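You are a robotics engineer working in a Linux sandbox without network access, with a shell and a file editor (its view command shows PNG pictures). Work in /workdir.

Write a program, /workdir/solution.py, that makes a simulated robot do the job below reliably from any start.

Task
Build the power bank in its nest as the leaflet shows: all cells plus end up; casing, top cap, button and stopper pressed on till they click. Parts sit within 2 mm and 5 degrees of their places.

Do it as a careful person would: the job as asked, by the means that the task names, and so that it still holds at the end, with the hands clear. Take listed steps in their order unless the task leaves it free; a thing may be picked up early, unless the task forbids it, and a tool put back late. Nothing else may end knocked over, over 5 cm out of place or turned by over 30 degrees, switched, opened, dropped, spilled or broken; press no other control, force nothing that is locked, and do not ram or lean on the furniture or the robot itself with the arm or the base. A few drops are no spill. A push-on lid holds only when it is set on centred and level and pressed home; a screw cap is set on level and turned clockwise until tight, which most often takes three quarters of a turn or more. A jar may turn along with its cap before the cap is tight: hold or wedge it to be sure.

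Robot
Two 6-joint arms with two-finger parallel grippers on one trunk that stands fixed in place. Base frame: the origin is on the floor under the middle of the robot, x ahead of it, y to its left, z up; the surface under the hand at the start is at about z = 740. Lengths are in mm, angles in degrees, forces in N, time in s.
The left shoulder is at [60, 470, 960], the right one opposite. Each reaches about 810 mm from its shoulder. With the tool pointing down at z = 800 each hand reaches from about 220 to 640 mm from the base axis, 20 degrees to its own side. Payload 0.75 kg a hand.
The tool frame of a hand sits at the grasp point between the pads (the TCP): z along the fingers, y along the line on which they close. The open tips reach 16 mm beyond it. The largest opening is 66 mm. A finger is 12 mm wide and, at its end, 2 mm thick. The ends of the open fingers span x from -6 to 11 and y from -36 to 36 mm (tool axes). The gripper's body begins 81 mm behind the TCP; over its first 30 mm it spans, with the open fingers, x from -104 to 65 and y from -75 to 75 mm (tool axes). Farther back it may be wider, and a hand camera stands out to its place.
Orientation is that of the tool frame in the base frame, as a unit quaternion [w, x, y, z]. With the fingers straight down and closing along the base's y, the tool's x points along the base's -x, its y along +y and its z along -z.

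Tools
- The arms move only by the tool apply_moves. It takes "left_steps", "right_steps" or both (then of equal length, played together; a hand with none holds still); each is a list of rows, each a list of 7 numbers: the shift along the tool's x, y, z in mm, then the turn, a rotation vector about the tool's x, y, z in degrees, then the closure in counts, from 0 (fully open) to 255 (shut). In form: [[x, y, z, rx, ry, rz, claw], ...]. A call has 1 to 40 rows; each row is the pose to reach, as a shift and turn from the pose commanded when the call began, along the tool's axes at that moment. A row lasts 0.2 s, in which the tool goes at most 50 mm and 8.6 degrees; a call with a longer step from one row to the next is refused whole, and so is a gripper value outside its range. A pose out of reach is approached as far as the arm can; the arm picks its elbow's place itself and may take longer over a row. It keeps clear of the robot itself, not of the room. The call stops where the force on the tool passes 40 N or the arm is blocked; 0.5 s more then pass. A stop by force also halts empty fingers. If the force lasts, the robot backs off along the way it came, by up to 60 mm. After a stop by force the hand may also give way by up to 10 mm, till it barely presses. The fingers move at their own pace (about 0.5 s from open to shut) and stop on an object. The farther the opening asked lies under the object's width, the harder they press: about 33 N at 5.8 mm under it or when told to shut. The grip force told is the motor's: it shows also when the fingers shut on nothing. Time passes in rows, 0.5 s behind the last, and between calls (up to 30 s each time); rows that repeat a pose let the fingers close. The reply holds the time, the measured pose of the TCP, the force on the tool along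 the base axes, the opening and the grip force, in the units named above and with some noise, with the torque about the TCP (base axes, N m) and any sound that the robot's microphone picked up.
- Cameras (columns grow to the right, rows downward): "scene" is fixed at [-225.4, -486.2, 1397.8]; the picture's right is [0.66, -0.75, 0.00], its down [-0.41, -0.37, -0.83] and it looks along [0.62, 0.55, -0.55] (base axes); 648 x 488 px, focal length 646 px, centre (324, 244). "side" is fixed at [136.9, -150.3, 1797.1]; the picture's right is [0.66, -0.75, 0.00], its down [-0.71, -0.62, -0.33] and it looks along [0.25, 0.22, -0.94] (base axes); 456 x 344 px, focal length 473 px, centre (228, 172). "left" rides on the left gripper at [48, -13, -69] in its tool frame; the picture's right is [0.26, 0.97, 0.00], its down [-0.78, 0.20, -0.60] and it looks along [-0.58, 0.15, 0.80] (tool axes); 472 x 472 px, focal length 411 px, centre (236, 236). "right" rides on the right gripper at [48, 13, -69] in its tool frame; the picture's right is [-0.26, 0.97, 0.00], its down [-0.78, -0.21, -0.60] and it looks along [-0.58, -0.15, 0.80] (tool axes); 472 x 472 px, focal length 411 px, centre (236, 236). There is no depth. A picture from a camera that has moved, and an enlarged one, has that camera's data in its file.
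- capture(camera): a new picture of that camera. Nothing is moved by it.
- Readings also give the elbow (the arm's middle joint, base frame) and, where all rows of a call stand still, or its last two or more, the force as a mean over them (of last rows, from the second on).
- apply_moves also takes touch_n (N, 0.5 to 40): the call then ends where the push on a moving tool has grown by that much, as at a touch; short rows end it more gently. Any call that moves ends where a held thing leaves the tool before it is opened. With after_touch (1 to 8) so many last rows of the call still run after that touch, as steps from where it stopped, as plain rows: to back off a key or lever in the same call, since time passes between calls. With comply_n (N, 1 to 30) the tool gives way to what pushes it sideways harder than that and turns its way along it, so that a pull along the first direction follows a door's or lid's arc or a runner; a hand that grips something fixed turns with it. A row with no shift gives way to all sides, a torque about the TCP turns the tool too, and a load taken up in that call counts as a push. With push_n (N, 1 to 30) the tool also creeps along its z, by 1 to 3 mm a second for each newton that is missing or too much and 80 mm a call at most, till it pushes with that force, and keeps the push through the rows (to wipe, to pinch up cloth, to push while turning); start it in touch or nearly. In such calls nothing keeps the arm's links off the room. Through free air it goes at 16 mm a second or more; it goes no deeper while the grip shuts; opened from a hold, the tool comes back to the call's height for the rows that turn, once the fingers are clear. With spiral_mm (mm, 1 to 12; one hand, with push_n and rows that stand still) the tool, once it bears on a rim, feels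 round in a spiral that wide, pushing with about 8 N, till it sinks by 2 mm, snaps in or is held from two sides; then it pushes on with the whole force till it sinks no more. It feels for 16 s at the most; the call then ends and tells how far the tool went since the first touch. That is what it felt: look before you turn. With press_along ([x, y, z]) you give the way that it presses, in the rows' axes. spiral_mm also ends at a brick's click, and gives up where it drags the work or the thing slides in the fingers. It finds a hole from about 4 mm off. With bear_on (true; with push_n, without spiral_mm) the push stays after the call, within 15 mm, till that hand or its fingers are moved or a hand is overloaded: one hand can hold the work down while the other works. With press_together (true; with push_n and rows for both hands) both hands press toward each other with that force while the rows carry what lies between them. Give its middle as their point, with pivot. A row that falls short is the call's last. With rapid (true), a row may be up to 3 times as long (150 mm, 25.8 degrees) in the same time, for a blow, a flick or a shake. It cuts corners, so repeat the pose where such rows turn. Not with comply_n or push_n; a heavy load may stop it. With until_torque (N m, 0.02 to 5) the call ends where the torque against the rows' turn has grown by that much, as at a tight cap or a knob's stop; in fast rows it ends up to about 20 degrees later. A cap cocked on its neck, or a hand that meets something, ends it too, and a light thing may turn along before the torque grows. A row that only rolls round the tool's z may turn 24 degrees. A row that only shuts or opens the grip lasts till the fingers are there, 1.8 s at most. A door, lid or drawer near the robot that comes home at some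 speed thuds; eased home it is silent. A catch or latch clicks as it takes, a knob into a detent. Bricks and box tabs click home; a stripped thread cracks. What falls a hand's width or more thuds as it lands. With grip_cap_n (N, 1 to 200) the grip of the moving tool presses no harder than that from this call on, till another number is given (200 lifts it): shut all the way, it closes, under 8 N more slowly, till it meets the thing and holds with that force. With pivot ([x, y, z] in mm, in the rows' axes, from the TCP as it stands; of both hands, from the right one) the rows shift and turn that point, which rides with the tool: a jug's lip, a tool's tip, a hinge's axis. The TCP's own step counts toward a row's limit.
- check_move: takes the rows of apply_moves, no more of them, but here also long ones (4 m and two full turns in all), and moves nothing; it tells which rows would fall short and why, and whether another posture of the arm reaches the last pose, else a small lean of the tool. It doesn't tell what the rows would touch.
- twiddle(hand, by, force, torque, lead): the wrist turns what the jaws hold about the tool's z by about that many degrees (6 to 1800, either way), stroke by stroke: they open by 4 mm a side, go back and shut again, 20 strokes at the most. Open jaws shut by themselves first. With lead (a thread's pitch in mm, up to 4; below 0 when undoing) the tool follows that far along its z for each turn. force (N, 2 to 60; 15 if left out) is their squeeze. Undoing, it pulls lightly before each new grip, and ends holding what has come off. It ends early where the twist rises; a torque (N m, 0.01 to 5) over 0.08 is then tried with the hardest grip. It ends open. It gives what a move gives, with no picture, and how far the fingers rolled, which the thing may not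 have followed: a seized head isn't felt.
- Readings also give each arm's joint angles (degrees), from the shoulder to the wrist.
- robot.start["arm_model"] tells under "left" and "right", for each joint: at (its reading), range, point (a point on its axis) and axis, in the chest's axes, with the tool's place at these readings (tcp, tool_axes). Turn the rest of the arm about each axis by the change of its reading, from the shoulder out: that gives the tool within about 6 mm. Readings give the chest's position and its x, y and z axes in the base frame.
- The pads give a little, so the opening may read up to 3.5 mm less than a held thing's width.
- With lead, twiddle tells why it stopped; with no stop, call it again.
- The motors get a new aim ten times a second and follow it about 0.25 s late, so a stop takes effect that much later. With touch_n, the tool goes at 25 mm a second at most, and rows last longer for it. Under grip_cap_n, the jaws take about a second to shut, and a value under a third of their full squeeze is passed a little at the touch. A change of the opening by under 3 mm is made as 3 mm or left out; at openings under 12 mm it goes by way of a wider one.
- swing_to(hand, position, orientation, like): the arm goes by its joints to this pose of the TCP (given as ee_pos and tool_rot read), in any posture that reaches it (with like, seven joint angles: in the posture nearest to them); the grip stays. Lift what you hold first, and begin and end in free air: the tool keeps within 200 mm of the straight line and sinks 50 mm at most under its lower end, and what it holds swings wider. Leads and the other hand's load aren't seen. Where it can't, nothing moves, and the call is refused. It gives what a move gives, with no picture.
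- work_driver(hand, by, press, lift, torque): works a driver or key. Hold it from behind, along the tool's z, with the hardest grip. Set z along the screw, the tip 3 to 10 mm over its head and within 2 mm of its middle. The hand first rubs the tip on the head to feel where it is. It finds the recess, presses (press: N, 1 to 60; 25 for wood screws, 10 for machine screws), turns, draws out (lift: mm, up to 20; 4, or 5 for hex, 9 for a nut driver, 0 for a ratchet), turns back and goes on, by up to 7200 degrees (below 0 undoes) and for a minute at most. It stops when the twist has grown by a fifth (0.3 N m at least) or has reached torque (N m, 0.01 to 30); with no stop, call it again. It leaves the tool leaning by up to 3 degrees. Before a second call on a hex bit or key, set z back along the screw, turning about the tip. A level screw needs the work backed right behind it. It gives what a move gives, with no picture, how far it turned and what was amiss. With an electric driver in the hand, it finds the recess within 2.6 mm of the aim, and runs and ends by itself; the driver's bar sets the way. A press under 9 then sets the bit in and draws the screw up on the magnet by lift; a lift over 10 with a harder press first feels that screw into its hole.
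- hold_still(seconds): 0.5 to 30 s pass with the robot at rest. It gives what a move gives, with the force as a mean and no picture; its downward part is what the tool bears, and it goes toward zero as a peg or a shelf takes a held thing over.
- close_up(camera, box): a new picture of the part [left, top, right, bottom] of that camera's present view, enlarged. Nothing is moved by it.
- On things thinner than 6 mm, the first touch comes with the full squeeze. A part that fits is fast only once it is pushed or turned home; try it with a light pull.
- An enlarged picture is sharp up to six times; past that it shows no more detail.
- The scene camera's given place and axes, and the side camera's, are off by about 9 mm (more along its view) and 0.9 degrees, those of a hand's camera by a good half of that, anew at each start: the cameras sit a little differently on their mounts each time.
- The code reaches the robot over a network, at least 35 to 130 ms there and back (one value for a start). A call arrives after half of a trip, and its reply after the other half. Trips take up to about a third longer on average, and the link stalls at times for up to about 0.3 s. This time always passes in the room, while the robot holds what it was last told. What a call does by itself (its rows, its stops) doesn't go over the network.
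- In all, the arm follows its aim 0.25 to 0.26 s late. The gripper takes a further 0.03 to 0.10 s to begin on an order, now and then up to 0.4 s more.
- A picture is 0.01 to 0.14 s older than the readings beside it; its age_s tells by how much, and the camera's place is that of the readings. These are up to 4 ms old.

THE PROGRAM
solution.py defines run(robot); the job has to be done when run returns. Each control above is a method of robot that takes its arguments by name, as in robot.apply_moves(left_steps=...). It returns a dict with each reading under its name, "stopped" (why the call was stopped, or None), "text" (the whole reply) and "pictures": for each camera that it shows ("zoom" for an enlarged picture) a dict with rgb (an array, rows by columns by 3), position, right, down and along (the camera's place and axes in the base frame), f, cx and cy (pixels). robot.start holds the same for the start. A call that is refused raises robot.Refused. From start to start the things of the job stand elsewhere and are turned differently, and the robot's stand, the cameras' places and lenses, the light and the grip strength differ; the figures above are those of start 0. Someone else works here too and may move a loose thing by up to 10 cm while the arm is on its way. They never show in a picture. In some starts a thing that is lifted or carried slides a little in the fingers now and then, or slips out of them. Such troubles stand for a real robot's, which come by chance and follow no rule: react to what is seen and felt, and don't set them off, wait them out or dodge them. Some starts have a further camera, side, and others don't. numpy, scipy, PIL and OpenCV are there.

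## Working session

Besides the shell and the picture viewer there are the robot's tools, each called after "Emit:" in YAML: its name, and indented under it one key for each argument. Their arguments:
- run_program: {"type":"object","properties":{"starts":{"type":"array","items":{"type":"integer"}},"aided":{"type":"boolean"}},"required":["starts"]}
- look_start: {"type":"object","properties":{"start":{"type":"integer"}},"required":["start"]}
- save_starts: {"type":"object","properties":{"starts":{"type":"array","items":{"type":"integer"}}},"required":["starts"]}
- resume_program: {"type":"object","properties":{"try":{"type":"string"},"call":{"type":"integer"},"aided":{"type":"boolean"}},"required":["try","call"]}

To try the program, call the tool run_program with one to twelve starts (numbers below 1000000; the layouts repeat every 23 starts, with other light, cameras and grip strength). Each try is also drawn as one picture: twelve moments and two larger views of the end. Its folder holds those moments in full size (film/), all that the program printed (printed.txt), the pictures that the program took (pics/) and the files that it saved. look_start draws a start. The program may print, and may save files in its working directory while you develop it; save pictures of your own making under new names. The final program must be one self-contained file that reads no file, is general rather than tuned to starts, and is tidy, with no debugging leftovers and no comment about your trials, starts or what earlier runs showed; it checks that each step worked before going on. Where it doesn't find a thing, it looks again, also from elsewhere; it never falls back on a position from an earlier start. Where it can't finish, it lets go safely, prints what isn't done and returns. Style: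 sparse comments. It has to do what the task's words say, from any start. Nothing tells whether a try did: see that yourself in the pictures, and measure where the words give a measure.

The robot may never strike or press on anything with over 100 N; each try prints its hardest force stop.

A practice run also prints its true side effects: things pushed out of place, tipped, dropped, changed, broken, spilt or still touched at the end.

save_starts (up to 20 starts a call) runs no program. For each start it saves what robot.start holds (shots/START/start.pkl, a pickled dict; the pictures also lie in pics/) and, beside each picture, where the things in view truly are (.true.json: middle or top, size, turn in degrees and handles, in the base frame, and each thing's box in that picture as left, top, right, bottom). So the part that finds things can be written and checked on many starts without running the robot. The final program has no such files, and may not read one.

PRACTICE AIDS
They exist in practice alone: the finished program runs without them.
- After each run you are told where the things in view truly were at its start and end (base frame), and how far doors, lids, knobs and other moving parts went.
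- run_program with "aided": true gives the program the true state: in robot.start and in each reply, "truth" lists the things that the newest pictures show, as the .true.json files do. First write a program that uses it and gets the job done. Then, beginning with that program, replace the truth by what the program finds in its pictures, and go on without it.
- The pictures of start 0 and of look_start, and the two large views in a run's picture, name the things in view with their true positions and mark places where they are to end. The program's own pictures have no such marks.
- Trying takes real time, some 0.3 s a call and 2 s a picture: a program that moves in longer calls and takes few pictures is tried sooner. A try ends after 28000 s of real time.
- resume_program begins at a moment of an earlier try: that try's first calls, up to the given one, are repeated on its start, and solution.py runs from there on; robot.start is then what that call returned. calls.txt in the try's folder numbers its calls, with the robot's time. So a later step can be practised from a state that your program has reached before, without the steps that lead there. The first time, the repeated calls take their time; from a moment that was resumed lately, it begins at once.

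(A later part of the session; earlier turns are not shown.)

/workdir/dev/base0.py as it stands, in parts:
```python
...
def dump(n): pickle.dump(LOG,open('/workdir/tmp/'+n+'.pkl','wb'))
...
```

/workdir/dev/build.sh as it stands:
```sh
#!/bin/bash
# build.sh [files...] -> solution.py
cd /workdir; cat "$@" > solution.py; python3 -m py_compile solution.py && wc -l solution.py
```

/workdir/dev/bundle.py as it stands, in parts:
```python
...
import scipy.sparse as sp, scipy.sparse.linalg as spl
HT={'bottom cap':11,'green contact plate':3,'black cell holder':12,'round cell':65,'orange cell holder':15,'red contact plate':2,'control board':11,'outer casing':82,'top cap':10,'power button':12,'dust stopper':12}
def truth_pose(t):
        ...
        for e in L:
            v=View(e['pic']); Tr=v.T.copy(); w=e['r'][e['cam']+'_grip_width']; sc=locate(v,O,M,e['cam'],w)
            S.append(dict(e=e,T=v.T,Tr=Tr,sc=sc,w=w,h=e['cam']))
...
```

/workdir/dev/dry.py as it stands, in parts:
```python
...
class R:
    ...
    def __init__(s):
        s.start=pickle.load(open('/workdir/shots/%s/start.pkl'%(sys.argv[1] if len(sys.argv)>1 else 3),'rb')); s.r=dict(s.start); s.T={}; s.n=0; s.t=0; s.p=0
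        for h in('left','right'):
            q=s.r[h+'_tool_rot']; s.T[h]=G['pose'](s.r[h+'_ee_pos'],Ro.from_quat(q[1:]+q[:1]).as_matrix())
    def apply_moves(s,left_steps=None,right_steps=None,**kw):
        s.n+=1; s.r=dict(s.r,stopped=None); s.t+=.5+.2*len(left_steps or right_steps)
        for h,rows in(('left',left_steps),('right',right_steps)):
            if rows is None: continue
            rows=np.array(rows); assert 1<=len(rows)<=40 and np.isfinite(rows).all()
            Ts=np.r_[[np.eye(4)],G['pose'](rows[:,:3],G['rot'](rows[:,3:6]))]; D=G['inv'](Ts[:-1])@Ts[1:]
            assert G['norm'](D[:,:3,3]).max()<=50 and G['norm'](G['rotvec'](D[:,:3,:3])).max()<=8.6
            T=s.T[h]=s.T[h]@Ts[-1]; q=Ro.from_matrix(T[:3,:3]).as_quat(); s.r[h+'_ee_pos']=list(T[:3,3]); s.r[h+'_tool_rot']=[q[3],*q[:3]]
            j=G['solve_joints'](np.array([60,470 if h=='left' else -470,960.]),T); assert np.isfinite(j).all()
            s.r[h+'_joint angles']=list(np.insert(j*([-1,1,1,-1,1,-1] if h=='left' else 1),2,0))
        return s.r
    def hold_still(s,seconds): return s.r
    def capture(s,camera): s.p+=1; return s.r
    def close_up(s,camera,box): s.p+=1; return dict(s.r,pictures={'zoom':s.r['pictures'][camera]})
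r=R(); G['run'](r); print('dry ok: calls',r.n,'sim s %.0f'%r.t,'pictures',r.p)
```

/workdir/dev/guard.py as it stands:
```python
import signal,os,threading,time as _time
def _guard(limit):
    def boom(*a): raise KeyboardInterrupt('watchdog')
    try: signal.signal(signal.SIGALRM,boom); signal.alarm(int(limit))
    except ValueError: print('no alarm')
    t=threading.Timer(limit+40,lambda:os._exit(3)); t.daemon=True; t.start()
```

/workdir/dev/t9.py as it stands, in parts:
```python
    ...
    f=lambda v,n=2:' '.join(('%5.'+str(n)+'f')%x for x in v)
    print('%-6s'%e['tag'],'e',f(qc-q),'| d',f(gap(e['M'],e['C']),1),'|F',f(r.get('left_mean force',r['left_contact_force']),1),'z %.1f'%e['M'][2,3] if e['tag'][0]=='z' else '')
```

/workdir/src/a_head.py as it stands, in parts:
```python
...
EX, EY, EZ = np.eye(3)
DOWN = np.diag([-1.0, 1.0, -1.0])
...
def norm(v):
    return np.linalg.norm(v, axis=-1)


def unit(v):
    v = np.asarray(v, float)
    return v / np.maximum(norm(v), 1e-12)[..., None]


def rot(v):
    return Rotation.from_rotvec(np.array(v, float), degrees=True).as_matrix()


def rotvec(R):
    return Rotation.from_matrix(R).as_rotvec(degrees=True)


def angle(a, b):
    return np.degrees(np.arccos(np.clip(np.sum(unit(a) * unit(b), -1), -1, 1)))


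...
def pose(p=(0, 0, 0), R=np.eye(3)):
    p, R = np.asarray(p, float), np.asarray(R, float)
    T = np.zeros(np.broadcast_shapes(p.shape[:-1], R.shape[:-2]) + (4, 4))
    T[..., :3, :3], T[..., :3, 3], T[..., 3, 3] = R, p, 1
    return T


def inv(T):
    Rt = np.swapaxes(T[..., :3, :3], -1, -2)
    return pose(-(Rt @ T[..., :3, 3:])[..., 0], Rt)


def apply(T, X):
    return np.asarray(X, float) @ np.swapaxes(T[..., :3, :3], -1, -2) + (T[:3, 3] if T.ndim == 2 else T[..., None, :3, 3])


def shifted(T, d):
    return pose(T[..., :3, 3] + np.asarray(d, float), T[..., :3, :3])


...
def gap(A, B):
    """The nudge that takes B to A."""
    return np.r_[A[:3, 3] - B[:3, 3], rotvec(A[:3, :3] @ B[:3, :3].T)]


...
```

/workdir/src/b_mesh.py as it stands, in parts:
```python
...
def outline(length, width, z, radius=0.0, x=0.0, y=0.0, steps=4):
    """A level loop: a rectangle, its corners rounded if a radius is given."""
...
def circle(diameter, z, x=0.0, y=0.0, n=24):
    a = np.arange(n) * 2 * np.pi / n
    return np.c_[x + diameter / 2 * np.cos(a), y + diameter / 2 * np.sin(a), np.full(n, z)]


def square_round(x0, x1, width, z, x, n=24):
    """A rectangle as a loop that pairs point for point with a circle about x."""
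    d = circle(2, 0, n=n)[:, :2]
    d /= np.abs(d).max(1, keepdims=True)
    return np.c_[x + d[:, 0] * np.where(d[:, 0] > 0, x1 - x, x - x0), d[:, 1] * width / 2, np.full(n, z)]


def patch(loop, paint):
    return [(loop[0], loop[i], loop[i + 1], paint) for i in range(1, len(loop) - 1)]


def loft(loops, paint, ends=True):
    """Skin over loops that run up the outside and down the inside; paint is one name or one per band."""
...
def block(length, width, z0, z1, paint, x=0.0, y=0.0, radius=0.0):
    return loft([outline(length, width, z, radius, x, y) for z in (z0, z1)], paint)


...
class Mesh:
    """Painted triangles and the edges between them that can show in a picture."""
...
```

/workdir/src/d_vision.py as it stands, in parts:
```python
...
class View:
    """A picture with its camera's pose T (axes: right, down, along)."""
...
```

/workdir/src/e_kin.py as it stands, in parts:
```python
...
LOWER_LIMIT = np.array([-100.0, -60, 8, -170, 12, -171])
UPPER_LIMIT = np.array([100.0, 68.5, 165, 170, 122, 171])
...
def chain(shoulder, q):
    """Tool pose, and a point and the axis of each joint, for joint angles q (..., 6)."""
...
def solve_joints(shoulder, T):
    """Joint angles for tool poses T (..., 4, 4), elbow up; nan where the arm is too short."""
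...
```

View /workdir/tmp/m1.png

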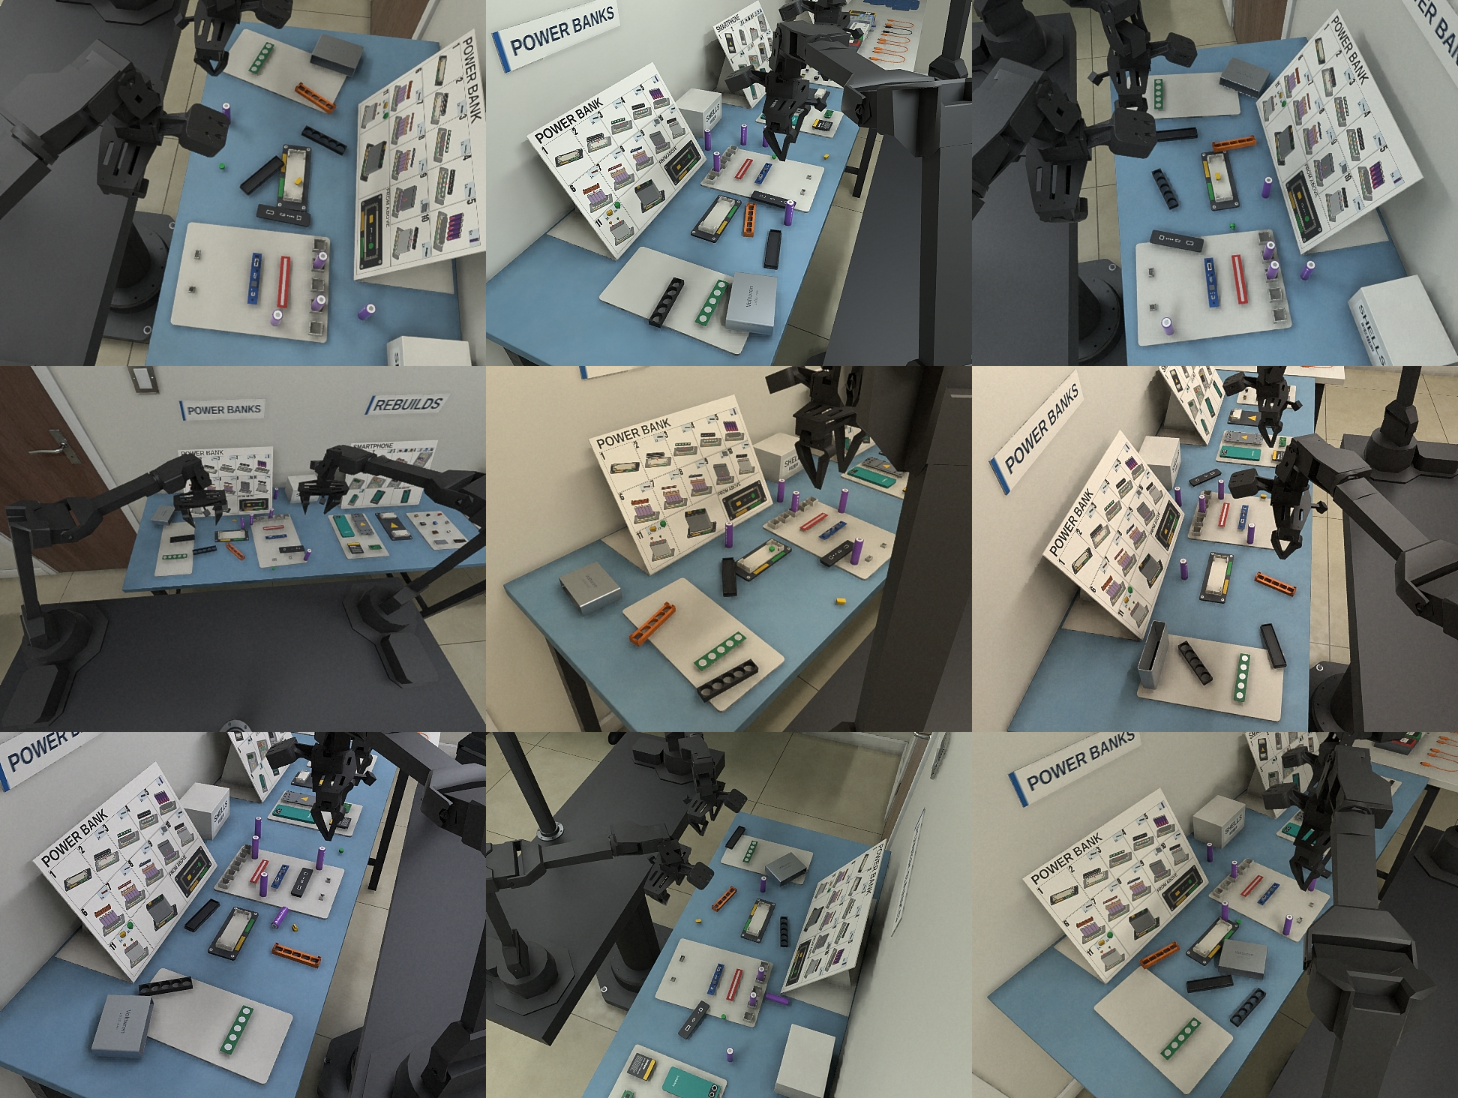

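```bash
cd /workdir && cat > src/c_parts.py <<'E'

# ---------------------------------------------------------------- the parts
# Each part's origin is the middle of its underside, with x along its length.

CORNERS = list(itertools.product((-1, 1), repeat=2))
PITCH = 20.45


def nest_shape():
    faces = block(155.5, 63.5, -10, -4, 'base', radius=5) + block(117.4, 38.8, -4, 0, 'white')
    for sx, sy in CORNERS:
        faces += loft([circle(7.1, z, sx * 71, sy * 25, 16) for z in (-4, -3.3)], 'silver')
        faces += block(17.1, 3, 0, 8.7, 'white', sx * 50.15, sy * 17.9) + block(3, 15.4, 0, 8.7, 'white', sx * 57.2, sy * 8.7)
    for sx, paint in ((1, 'green'), (-1, 'yellow')):
        faces += patch(outline(44.3, 8.3, -3.9, 0, sx * 30, -25.9), paint)
    return faces


def bottom_shape():
    return loft([outline(*loop) for loop in (
        (109, 27.6, 0, 3), (110, 28.6, 0.5, 3.5), (110, 28.6, 3.5, 3.5), (106.8, 25, 3.5, 1.5), (106.8, 25, 11, 1.5),
        (104.4, 22.6, 11, 0.1), (104.4, 22.6, 3, 0.1))], 'black')


def green_shape():
    faces = block(103.45, 21.66, 0, 2, 'pcb')
    for k in range(-2, 3):
        faces += loft([circle(12.9, z, k * PITCH) for z in (2, 2.6)], 'silver')
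    return faces


def bored(length, width, height, bore, paint):
    faces = loft([outline(length, width, z) for z in (0, height)], paint, ends=False)
    for k in range(-2, 3):
        x = k * PITCH
        x0, x1 = -length / 2 if k == -2 else x - PITCH / 2, length / 2 if k == 2 else x + PITCH / 2
        faces += loft([square_round(x0, x1, width, height, x), circle(bore, height, x), circle(bore, 0, x),
                       square_round(x0, x1, width, 0, x)], paint, ends=False)
    return faces


def cell_shape():
    body = loft([circle(d, z, n=32) for d, z in ((15, 0), (18, 1.5), (18, 62.9), (15, 64.4))], 'purple')
    return body + patch(circle(14.95, 64.45), 'white') + loft([circle(7.9, z) for z in (64.4, 65)], 'silver')


def orange_shape():
    faces = bored(103.2, 21.7, 8.85, 19.6, 'orange')
    faces += loft([outline(*loop) for loop in ((103.2, 21.7, 8.85), (103.2, 21.7, 10.25), (96.9, 11.6, 10.25),
                                               (96.9, 11.6, 8.85), (103.2, 21.7, 8.85))], 'orange', ends=False)
    for sx, sy in CORNERS:
        faces += block(7.5, 1.1, 10.25, 15, 'orange', sx * 47.85, sy * 10.3)
        faces += block(1.1, 7.2, 10.25, 15, 'orange', sx * 51.05, sy * 7.25)
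    return faces


def board_shape():
    return (block(99.6, 18.3, 0, 1.3, 'blue') + block(13.8, 6.35, 1.3, 10.7, 'silver', -28)
            + patch(outline(12, 4.55, 10.75, 0, -28), 'hole') + block(9, 3.8, 1.3, 10.6, 'silver', -2, radius=1.85)
            + block(10, 10, 1.3, 6.2, 'ink', 13, radius=2) + block(6, 6, 1.3, 5, 'silver', 32)
            + loft([circle(3.5, z, 32, n=12) for z in (5, 11)], 'hole'))


def casing_shape():
    loops = [outline(110, 28.4, z, 2) for z in (0, 82)] + [outline(107.85, 26.25, z, 0.9) for z in (82, 0)]
    return loft(loops + loops[:1], 'grey', ends=False)


def top_shape():
    faces = loft([outline(*loop) for loop in ((106.9, 24.9, 0, 1.5), (106.9, 24.9, 5.2, 1.5), (110.5, 29, 5.2, 3.5),
                                              (110.5, 29, 9.5, 3.5), (109.5, 28, 10, 3))], 'black')
    for x, length, width, radius in ((-28, 14.7, 7.4, 1), (32, 8.75, 8.75, 1), (-2, 10.8, 5.1, 2.5)):
        faces += loft([outline(length, width, 10.05, radius, x),
                       outline(length - 2.8, width - 2.8, 10.05, max(radius - 1.4, 0.05), x)], 'silver', ends=False)
    for x in (9, 13, 17, 21):
        faces += patch(circle(2, 10.05, x, n=8), 'silver')
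    return faces


def button_shape():
    return loft([circle(d, z) for d, z in ((3.2, 0), (5.75, 1.3), (5.75, 4.85), (11.8, 4.85), (12.8, 5.35), (12.8, 11.5),
                                           (11.8, 12))], 'green')


def stopper_shape():
    return (loft([outline(9.2, 1.7, 0), outline(11.8, 4.3, 1.3), outline(11.8, 4.3, 5.2)], 'yellow')
            + loft([outline(*loop) for loop in ((16.1, 9.1, 5.2, 2.5), (17.1, 10.1, 5.7, 3), (17.1, 10.1, 11.5, 3),
                                                (16.1, 9.1, 12, 2.5))], 'yellow'))


def finger_shape(side):
    sections = ((-57, -17, 24, 6, 25), (-50, -25, 32, 5.6, 25), (-40, -24, 32, 4.8, 24.5), (-33, -21, 27, 4.2, 23),
                (-27, -18.5, 21, 3.7, 21), (16, -2.3, 7.8, 0, 1.2))
    return loft([outline(x1 - x0, outer - inner, z, 0, (x0 + x1) / 2, side * (outer + inner) / 2)
                 for z, x0, x1, inner, outer in sections], 'finger')


SHAPES = {name: Mesh(faces) for name, faces in {
    'nest': nest_shape(), 'bottom cap': bottom_shape(), 'green plate': green_shape(),
    'black holder': bored(103.4, 21.7, 12, 20, 'black'), 'cell': cell_shape(), 'orange holder': orange_shape(),
    'red plate': block(99.35, 18, 0, 2, 'red') + patch(outline(90, 5.3, 2.1), 'silver'), 'board': board_shape(),
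    'casing': casing_shape(), 'top cap': top_shape(), 'stopper': stopper_shape(), 'button': button_shape(),
}.items()}
FINGERS = {side: Mesh(finger_shape(side)) for side in (-1, 1)}
E
cat > src/f_arm.py <<'E'


def twists(points, axes, X):
    """Columns: the nudge of a body at X per degree of turn about each axis."""
    return np.swapaxes(np.concatenate([np.cross(axes, X[..., None, :] - points) * np.pi / 180, axes], -1), -1, -2)


CLAW_WIDTHS, CLAW_COUNTS = (0, 12.1, 18.9, 27.1, 35, 49.9, 66), (255, 210, 180, 150, 120, 60, 0)
# A joint comes to rest at its aim less SAG, and short of that by SLACK in the direction it went.
SAG = np.array([0.0, -0.45, 0.05, 0.0, -0.1, 0.0])
SLACK = np.array([0.15, 1.2, 0.4, 0.18, 0.3, 0.18])


class Arm:
    """One arm: its readings, its aim, and the errors that lie between the readings and the truth."""

    def __init__(self, name, start):
        self.name, self.side = name, 1 if name == 'left' else -1
        self.shoulder = np.array([60.0, 470.0 * self.side, 960.0])
        self.error = np.zeros(18)  # joint offsets, nudge of the shoulder, nudge of the camera on its mount
        self.read(start)
        self.aim, self.sag, self.opening, self.load = self.q.copy(), SAG.copy(), self.width, None
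        self.mount = inv(chain(self.shoulder, self.q)[0]) @ View(start['pictures'][name]).T

    def read(self, reply):
        w, x, y, z = reply[self.name + '_tool_rot']
        told = pose(reply[self.name + '_ee_pos'], Rotation.from_quat([x, y, z, w]).as_matrix())
        q = np.array(reply[self.name + '_joint angles'])[[0, 1, 3, 4, 5, 6]] * np.where([1, 0, 0, 1, 0, 1], -self.side, 1)
        T, points, axes = chain(self.shoulder, q)
        J = twists(points, axes, T[:3, 3])
        weighted = J.T / np.repeat((0.08, 0.05), 3) ** 2
        self.q = q + np.linalg.solve(weighted @ J + np.eye(6) / 0.04 ** 2, weighted @ gap(told, T))
        self.width = reply[self.name + '_grip_width']
        self.force = np.array(reply.get(self.name + '_mean force', reply[self.name + '_contact_force']), float)

    def stand(self):
        return pose(self.shoulder + self.error[6:9], rot(self.error[9:12]))

    def tool(self, q=None):
        return self.stand() @ chain(np.zeros(3), (self.q if q is None else q) + self.error[:6])[0]

    def lens(self):
        return self.mount @ pose(self.error[12:15], rot(self.error[15:]))

    def joints(self, T):
        return solve_joints(np.zeros(3), inv(self.stand()) @ T) - self.error[:6]

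    def sway(self, q, X):
        """How the camera's errors nudge a body at X that is fixed to it: (..., 6, 18)."""
        T, points, axes = chain(np.zeros(3), q + self.error[:6])
        B = self.stand()
        camera = B @ T @ self.lens()
        eye, shift = np.swapaxes(camera[..., :3, :3], -1, -2), np.broadcast_to(np.eye(6, 3), X.shape[:-1] + (6, 3))
        return np.concatenate([twists(apply(B, points), axes @ B[:3, :3].T, X), shift,
                               twists(B[:3, 3], np.broadcast_to(np.eye(3), eye.shape), X),
                               shift @ camera[..., :3, :3], twists(camera[..., None, :3, 3], eye, X)], -1)

    def fingers(self):
        return [(mesh, self.tool() @ pose((0, side * self.width / 2, 0))) for side, mesh in FINGERS.items()]

    def lead(self, path):
        """Aims that take the joints along the path in spite of their sag and friction."""
        aims, last, ahead = [], self.q, self.aim - self.q
        for q in path:
            step = q - last
            ahead = ahead + (self.sag + SLACK * np.sign(step) - ahead) * np.minimum(np.abs(step) / 0.08, 1)
            aims.append(q + ahead)
            last = q
        return np.array(aims)

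    def rows(self, aims):
        D = inv(chain(self.shoulder, self.aim)[0]) @ chain(self.shoulder, aims)[0]
        return np.c_[D[:, :3, 3], rotvec(D[:, :3, :3]), np.full(len(D), np.interp(self.opening, CLAW_WIDTHS, CLAW_COUNTS))]


def subdivided(q0, stops, pace):
    """Joint angles row by row through the stops, at most pace mm (and a sixth as many degrees) a row."""
    path = []
    for q in stops:
        T = chain(np.zeros(3), np.linspace(q0, q, 9))[0]
        D = inv(T[:-1]) @ T[1:]
        size = max(8 * norm(D[:, :3, 3]).max(), 48 * norm(rotvec(D[:, :3, :3])).max(), 5 * np.abs(q - q0).max())
        path += list(np.linspace(q0, q, int(size / pace) + 2)[1:])
        q0 = q
    return np.array(path)


def within_limits(q0, aims):
    """The aims, with more put in where a step is too long for one row."""
    rows = []
    for q in aims:
        D = inv(chain(np.zeros(3), q0)[0]) @ chain(np.zeros(3), q)[0]
        count = int(max(norm(D[:3, 3]) / 48, norm(rotvec(D[:3, :3])) / 8.3)) + 1
        rows += list(np.linspace(q0, q, count + 1)[1:])
        q0 = q
    return np.array(rows)
E
cat > dev/x10.py <<'E'
import pickle,time
def run(robot):
    _guard(900)
    A=[Arm(n,robot.start) for n in('left','right')]; L=[]; P=[]; last={}
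    def send(aims,tag):
        aims={a:within_limits(a.aim,v) for a,v in aims.items()}; n=max(map(len,aims.values()))
        for i in range(0,n,40):
            part={a:v[np.minimum(np.arange(i,min(i+40,n)),len(v)-1)] for a,v in aims.items()}
            q0=[a.q for a in A]; a0=[a.aim for a in A]
            r=robot.apply_moves(**{a.name+'_steps':a.rows(v).tolist() for a,v in part.items()})
            for a,v in part.items(): a.aim=v[-1]
            for a in A: a.read(r)
            L.append(dict(tag=tag,q0=q0,a0=a0,q=[a.q for a in A],aim=[a.aim for a in A],t=r['time'],stop=r['stopped'],n=n))
            if r['stopped']: print('stopped',r['stopped'])
    def go(goals,tag):
        aims={}
        for a,q in goals.items():
            v=a.lead(subdivided(a.q,[q],42)); aims[a]=np.r_[v,v[-1:]]
        send(aims,tag)
    def shot(a,tag):
        r=robot.capture(camera=a.name)
        for b in A: b.read(r)
        p=dict(r['pictures'][a.name]); p['rgb']=cv2.imencode('.png',np.asarray(p['rgb']))[1]
        P.append(dict(tag=tag,arm=a.name,q=[b.q for b in A],w=a.width,pic=p,truth=r.get('truth')))
    S=[(250,430,0),(430,430,0),(440,270,0),(420,100,-15),(250,50,0),(250,240,0)]
    for k in range(6):
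        g={}
        for a,(x,y,yaw) in zip(A,(S[k],S[(k+3)%6])): g[a]=a.joints(pose((x,y*a.side,990),rot((0,0,yaw*a.side))@DOWN))
        if k==0: go({A[0]:g[A[0]]},'survey')
        go(g,'survey')
        for a in A: shot(a,'survey')
    T={t['name']:t for p in P for t in p['truth']}
    nest=np.array(T['control board']['centre'],float)+(38,220,0); nest[2]=750
    park={a:a.joints(pose((250,430*a.side,990),DOWN)) for a in A}
    go(park,'park')
    rng=np.random.default_rng(0)
    for a in A:
        n=3000; R=rot(np.c_[rng.uniform(-35,35,(n,2)),np.zeros(n)])@rot(np.outer(rng.uniform(-150,150,n),EZ))@DOWN
        spot=apply(a.lens(),np.outer(rng.uniform(200,330,n),unit((0,-.27,1))))
        Tt=pose(nest-(R@spot[...,None])[...,0],R); q=a.joints(Tt)
        ok=np.all((q>LOWER_LIMIT+8)&(q<UPPER_LIMIT-6),1)&(q[:,2]>28)&(Tt[:,2,3]>870)&(Tt[:,0,3]<nest[0]+50)&(Tt[:,0,3]>220)&(angle(nest-(Tt@a.lens())[:,:3,3],-EZ)<50)&(np.abs(q[:,3])<100)
        q=q[ok]; J=a.sway(q,np.tile(nest,(len(q),1)))/np.repeat((.4,.3),3)[:,None]
        C=np.diag(np.r_[[2.]*6,[5]*3,[.5]*3,[6]*3,[.7]*3]**2); pick=[]
        for _ in range(5):
            k=np.argmax(np.linalg.slogdet(J@C@np.swapaxes(J,1,2)+np.eye(6))[1]); pick.append(q[k]); C=np.linalg.inv(np.linalg.inv(C)+J[k].T@J[k])
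        print(a.name,ok.sum(),np.round(np.sqrt(np.diag(C)),2))
        while pick:
            qq=pick.pop(int(np.argmin([np.abs(p-a.q).max() for p in pick])))
            go({a:qq},'cal'); shot(a,'cal')
        go({a:park[a]},'park')
    st={k:v for k,v in robot.start.items() if k!='pictures'}; st['pictures']={k:v for k,v in robot.start['pictures'].items() if k in('left','right')}
    pickle.dump((st,P,L),open('survey.pkl','wb'))
    if int(nest[1]+nest[0])%2 or not hasattr(robot,'hold_still') : return
    L.clear()
    q0={A[0]:A[0].joints(pose((430,190,900),rot((0,0,-90))@DOWN)),A[1]:A[1].joints(pose((480,-150,900),rot((25,0,0))@rot((0,0,90))@DOWN))}
    go(q0,'big')
    for k in range(12): send({a:a.aim[None] for a in A},'zero')
    for ax in (2,0,1):
        for k in range(36):
            d=np.eye(3)[ax]*(-.5 if k<18 or ax==2 else .5)
            send({a:solve_joints(a.shoulder,shifted(chain(a.shoulder,a.aim)[0],d))[None] for a in A},'cart%d'%ax)
    for k in range(40): send({a:(a.aim+np.array([1,0,1,0,0,0])*(.08 if k<20 else -.08))[None] for a in A},'j02')
    for k in range(6):
        go({a:a.joints(shifted(a.tool(q0[a]),(0,0,25))) for a in A},'up')
        for z in (10,6,4,2.5,1.5,.7,0,0):
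            send({a:a.lead([a.joints(shifted(a.tool(q0[a]),(0,0,z)))]) for a in A},'desc%.1f'%z)
            L[-1]['err']=[gap(a.tool(),shifted(a.tool(q0[a]),(0,0,z))) for a in A]
    pickle.dump(L,open('log.pkl','wb'))
E
sed -i 's/def capture(s,camera): s.p+=1; return s.r/def capture(s,camera): s.p+=1; return dict(s.r,truth=[dict(name="control board",centre=[452,-146,758])])/' dev/dry.py
dev/build.sh src/[a-f]_*.py dev/guard.py dev/x10.py && export OMP_NUM_THREADS=1 OPENBLAS_NUM_THREADS=1 && timeout 100 python3 dev/dry.py
```

```text
696 solution.py
left 890 [0.53 0.38 0.17 0.04 0.1  0.69 1.63 1.58 1.62 0.23 0.2  0.49 0.86 0.83
 0.69 0.13 0.4  0.54]
right 343 [0.54 0.5  0.22 0.05 0.1  0.71 2.22 1.79 2.04 0.29 0.24 0.49 0.92 0.88
 0.82 0.13 0.41 0.54]
dry ok: calls 235 sim s 217 pictures 22
```

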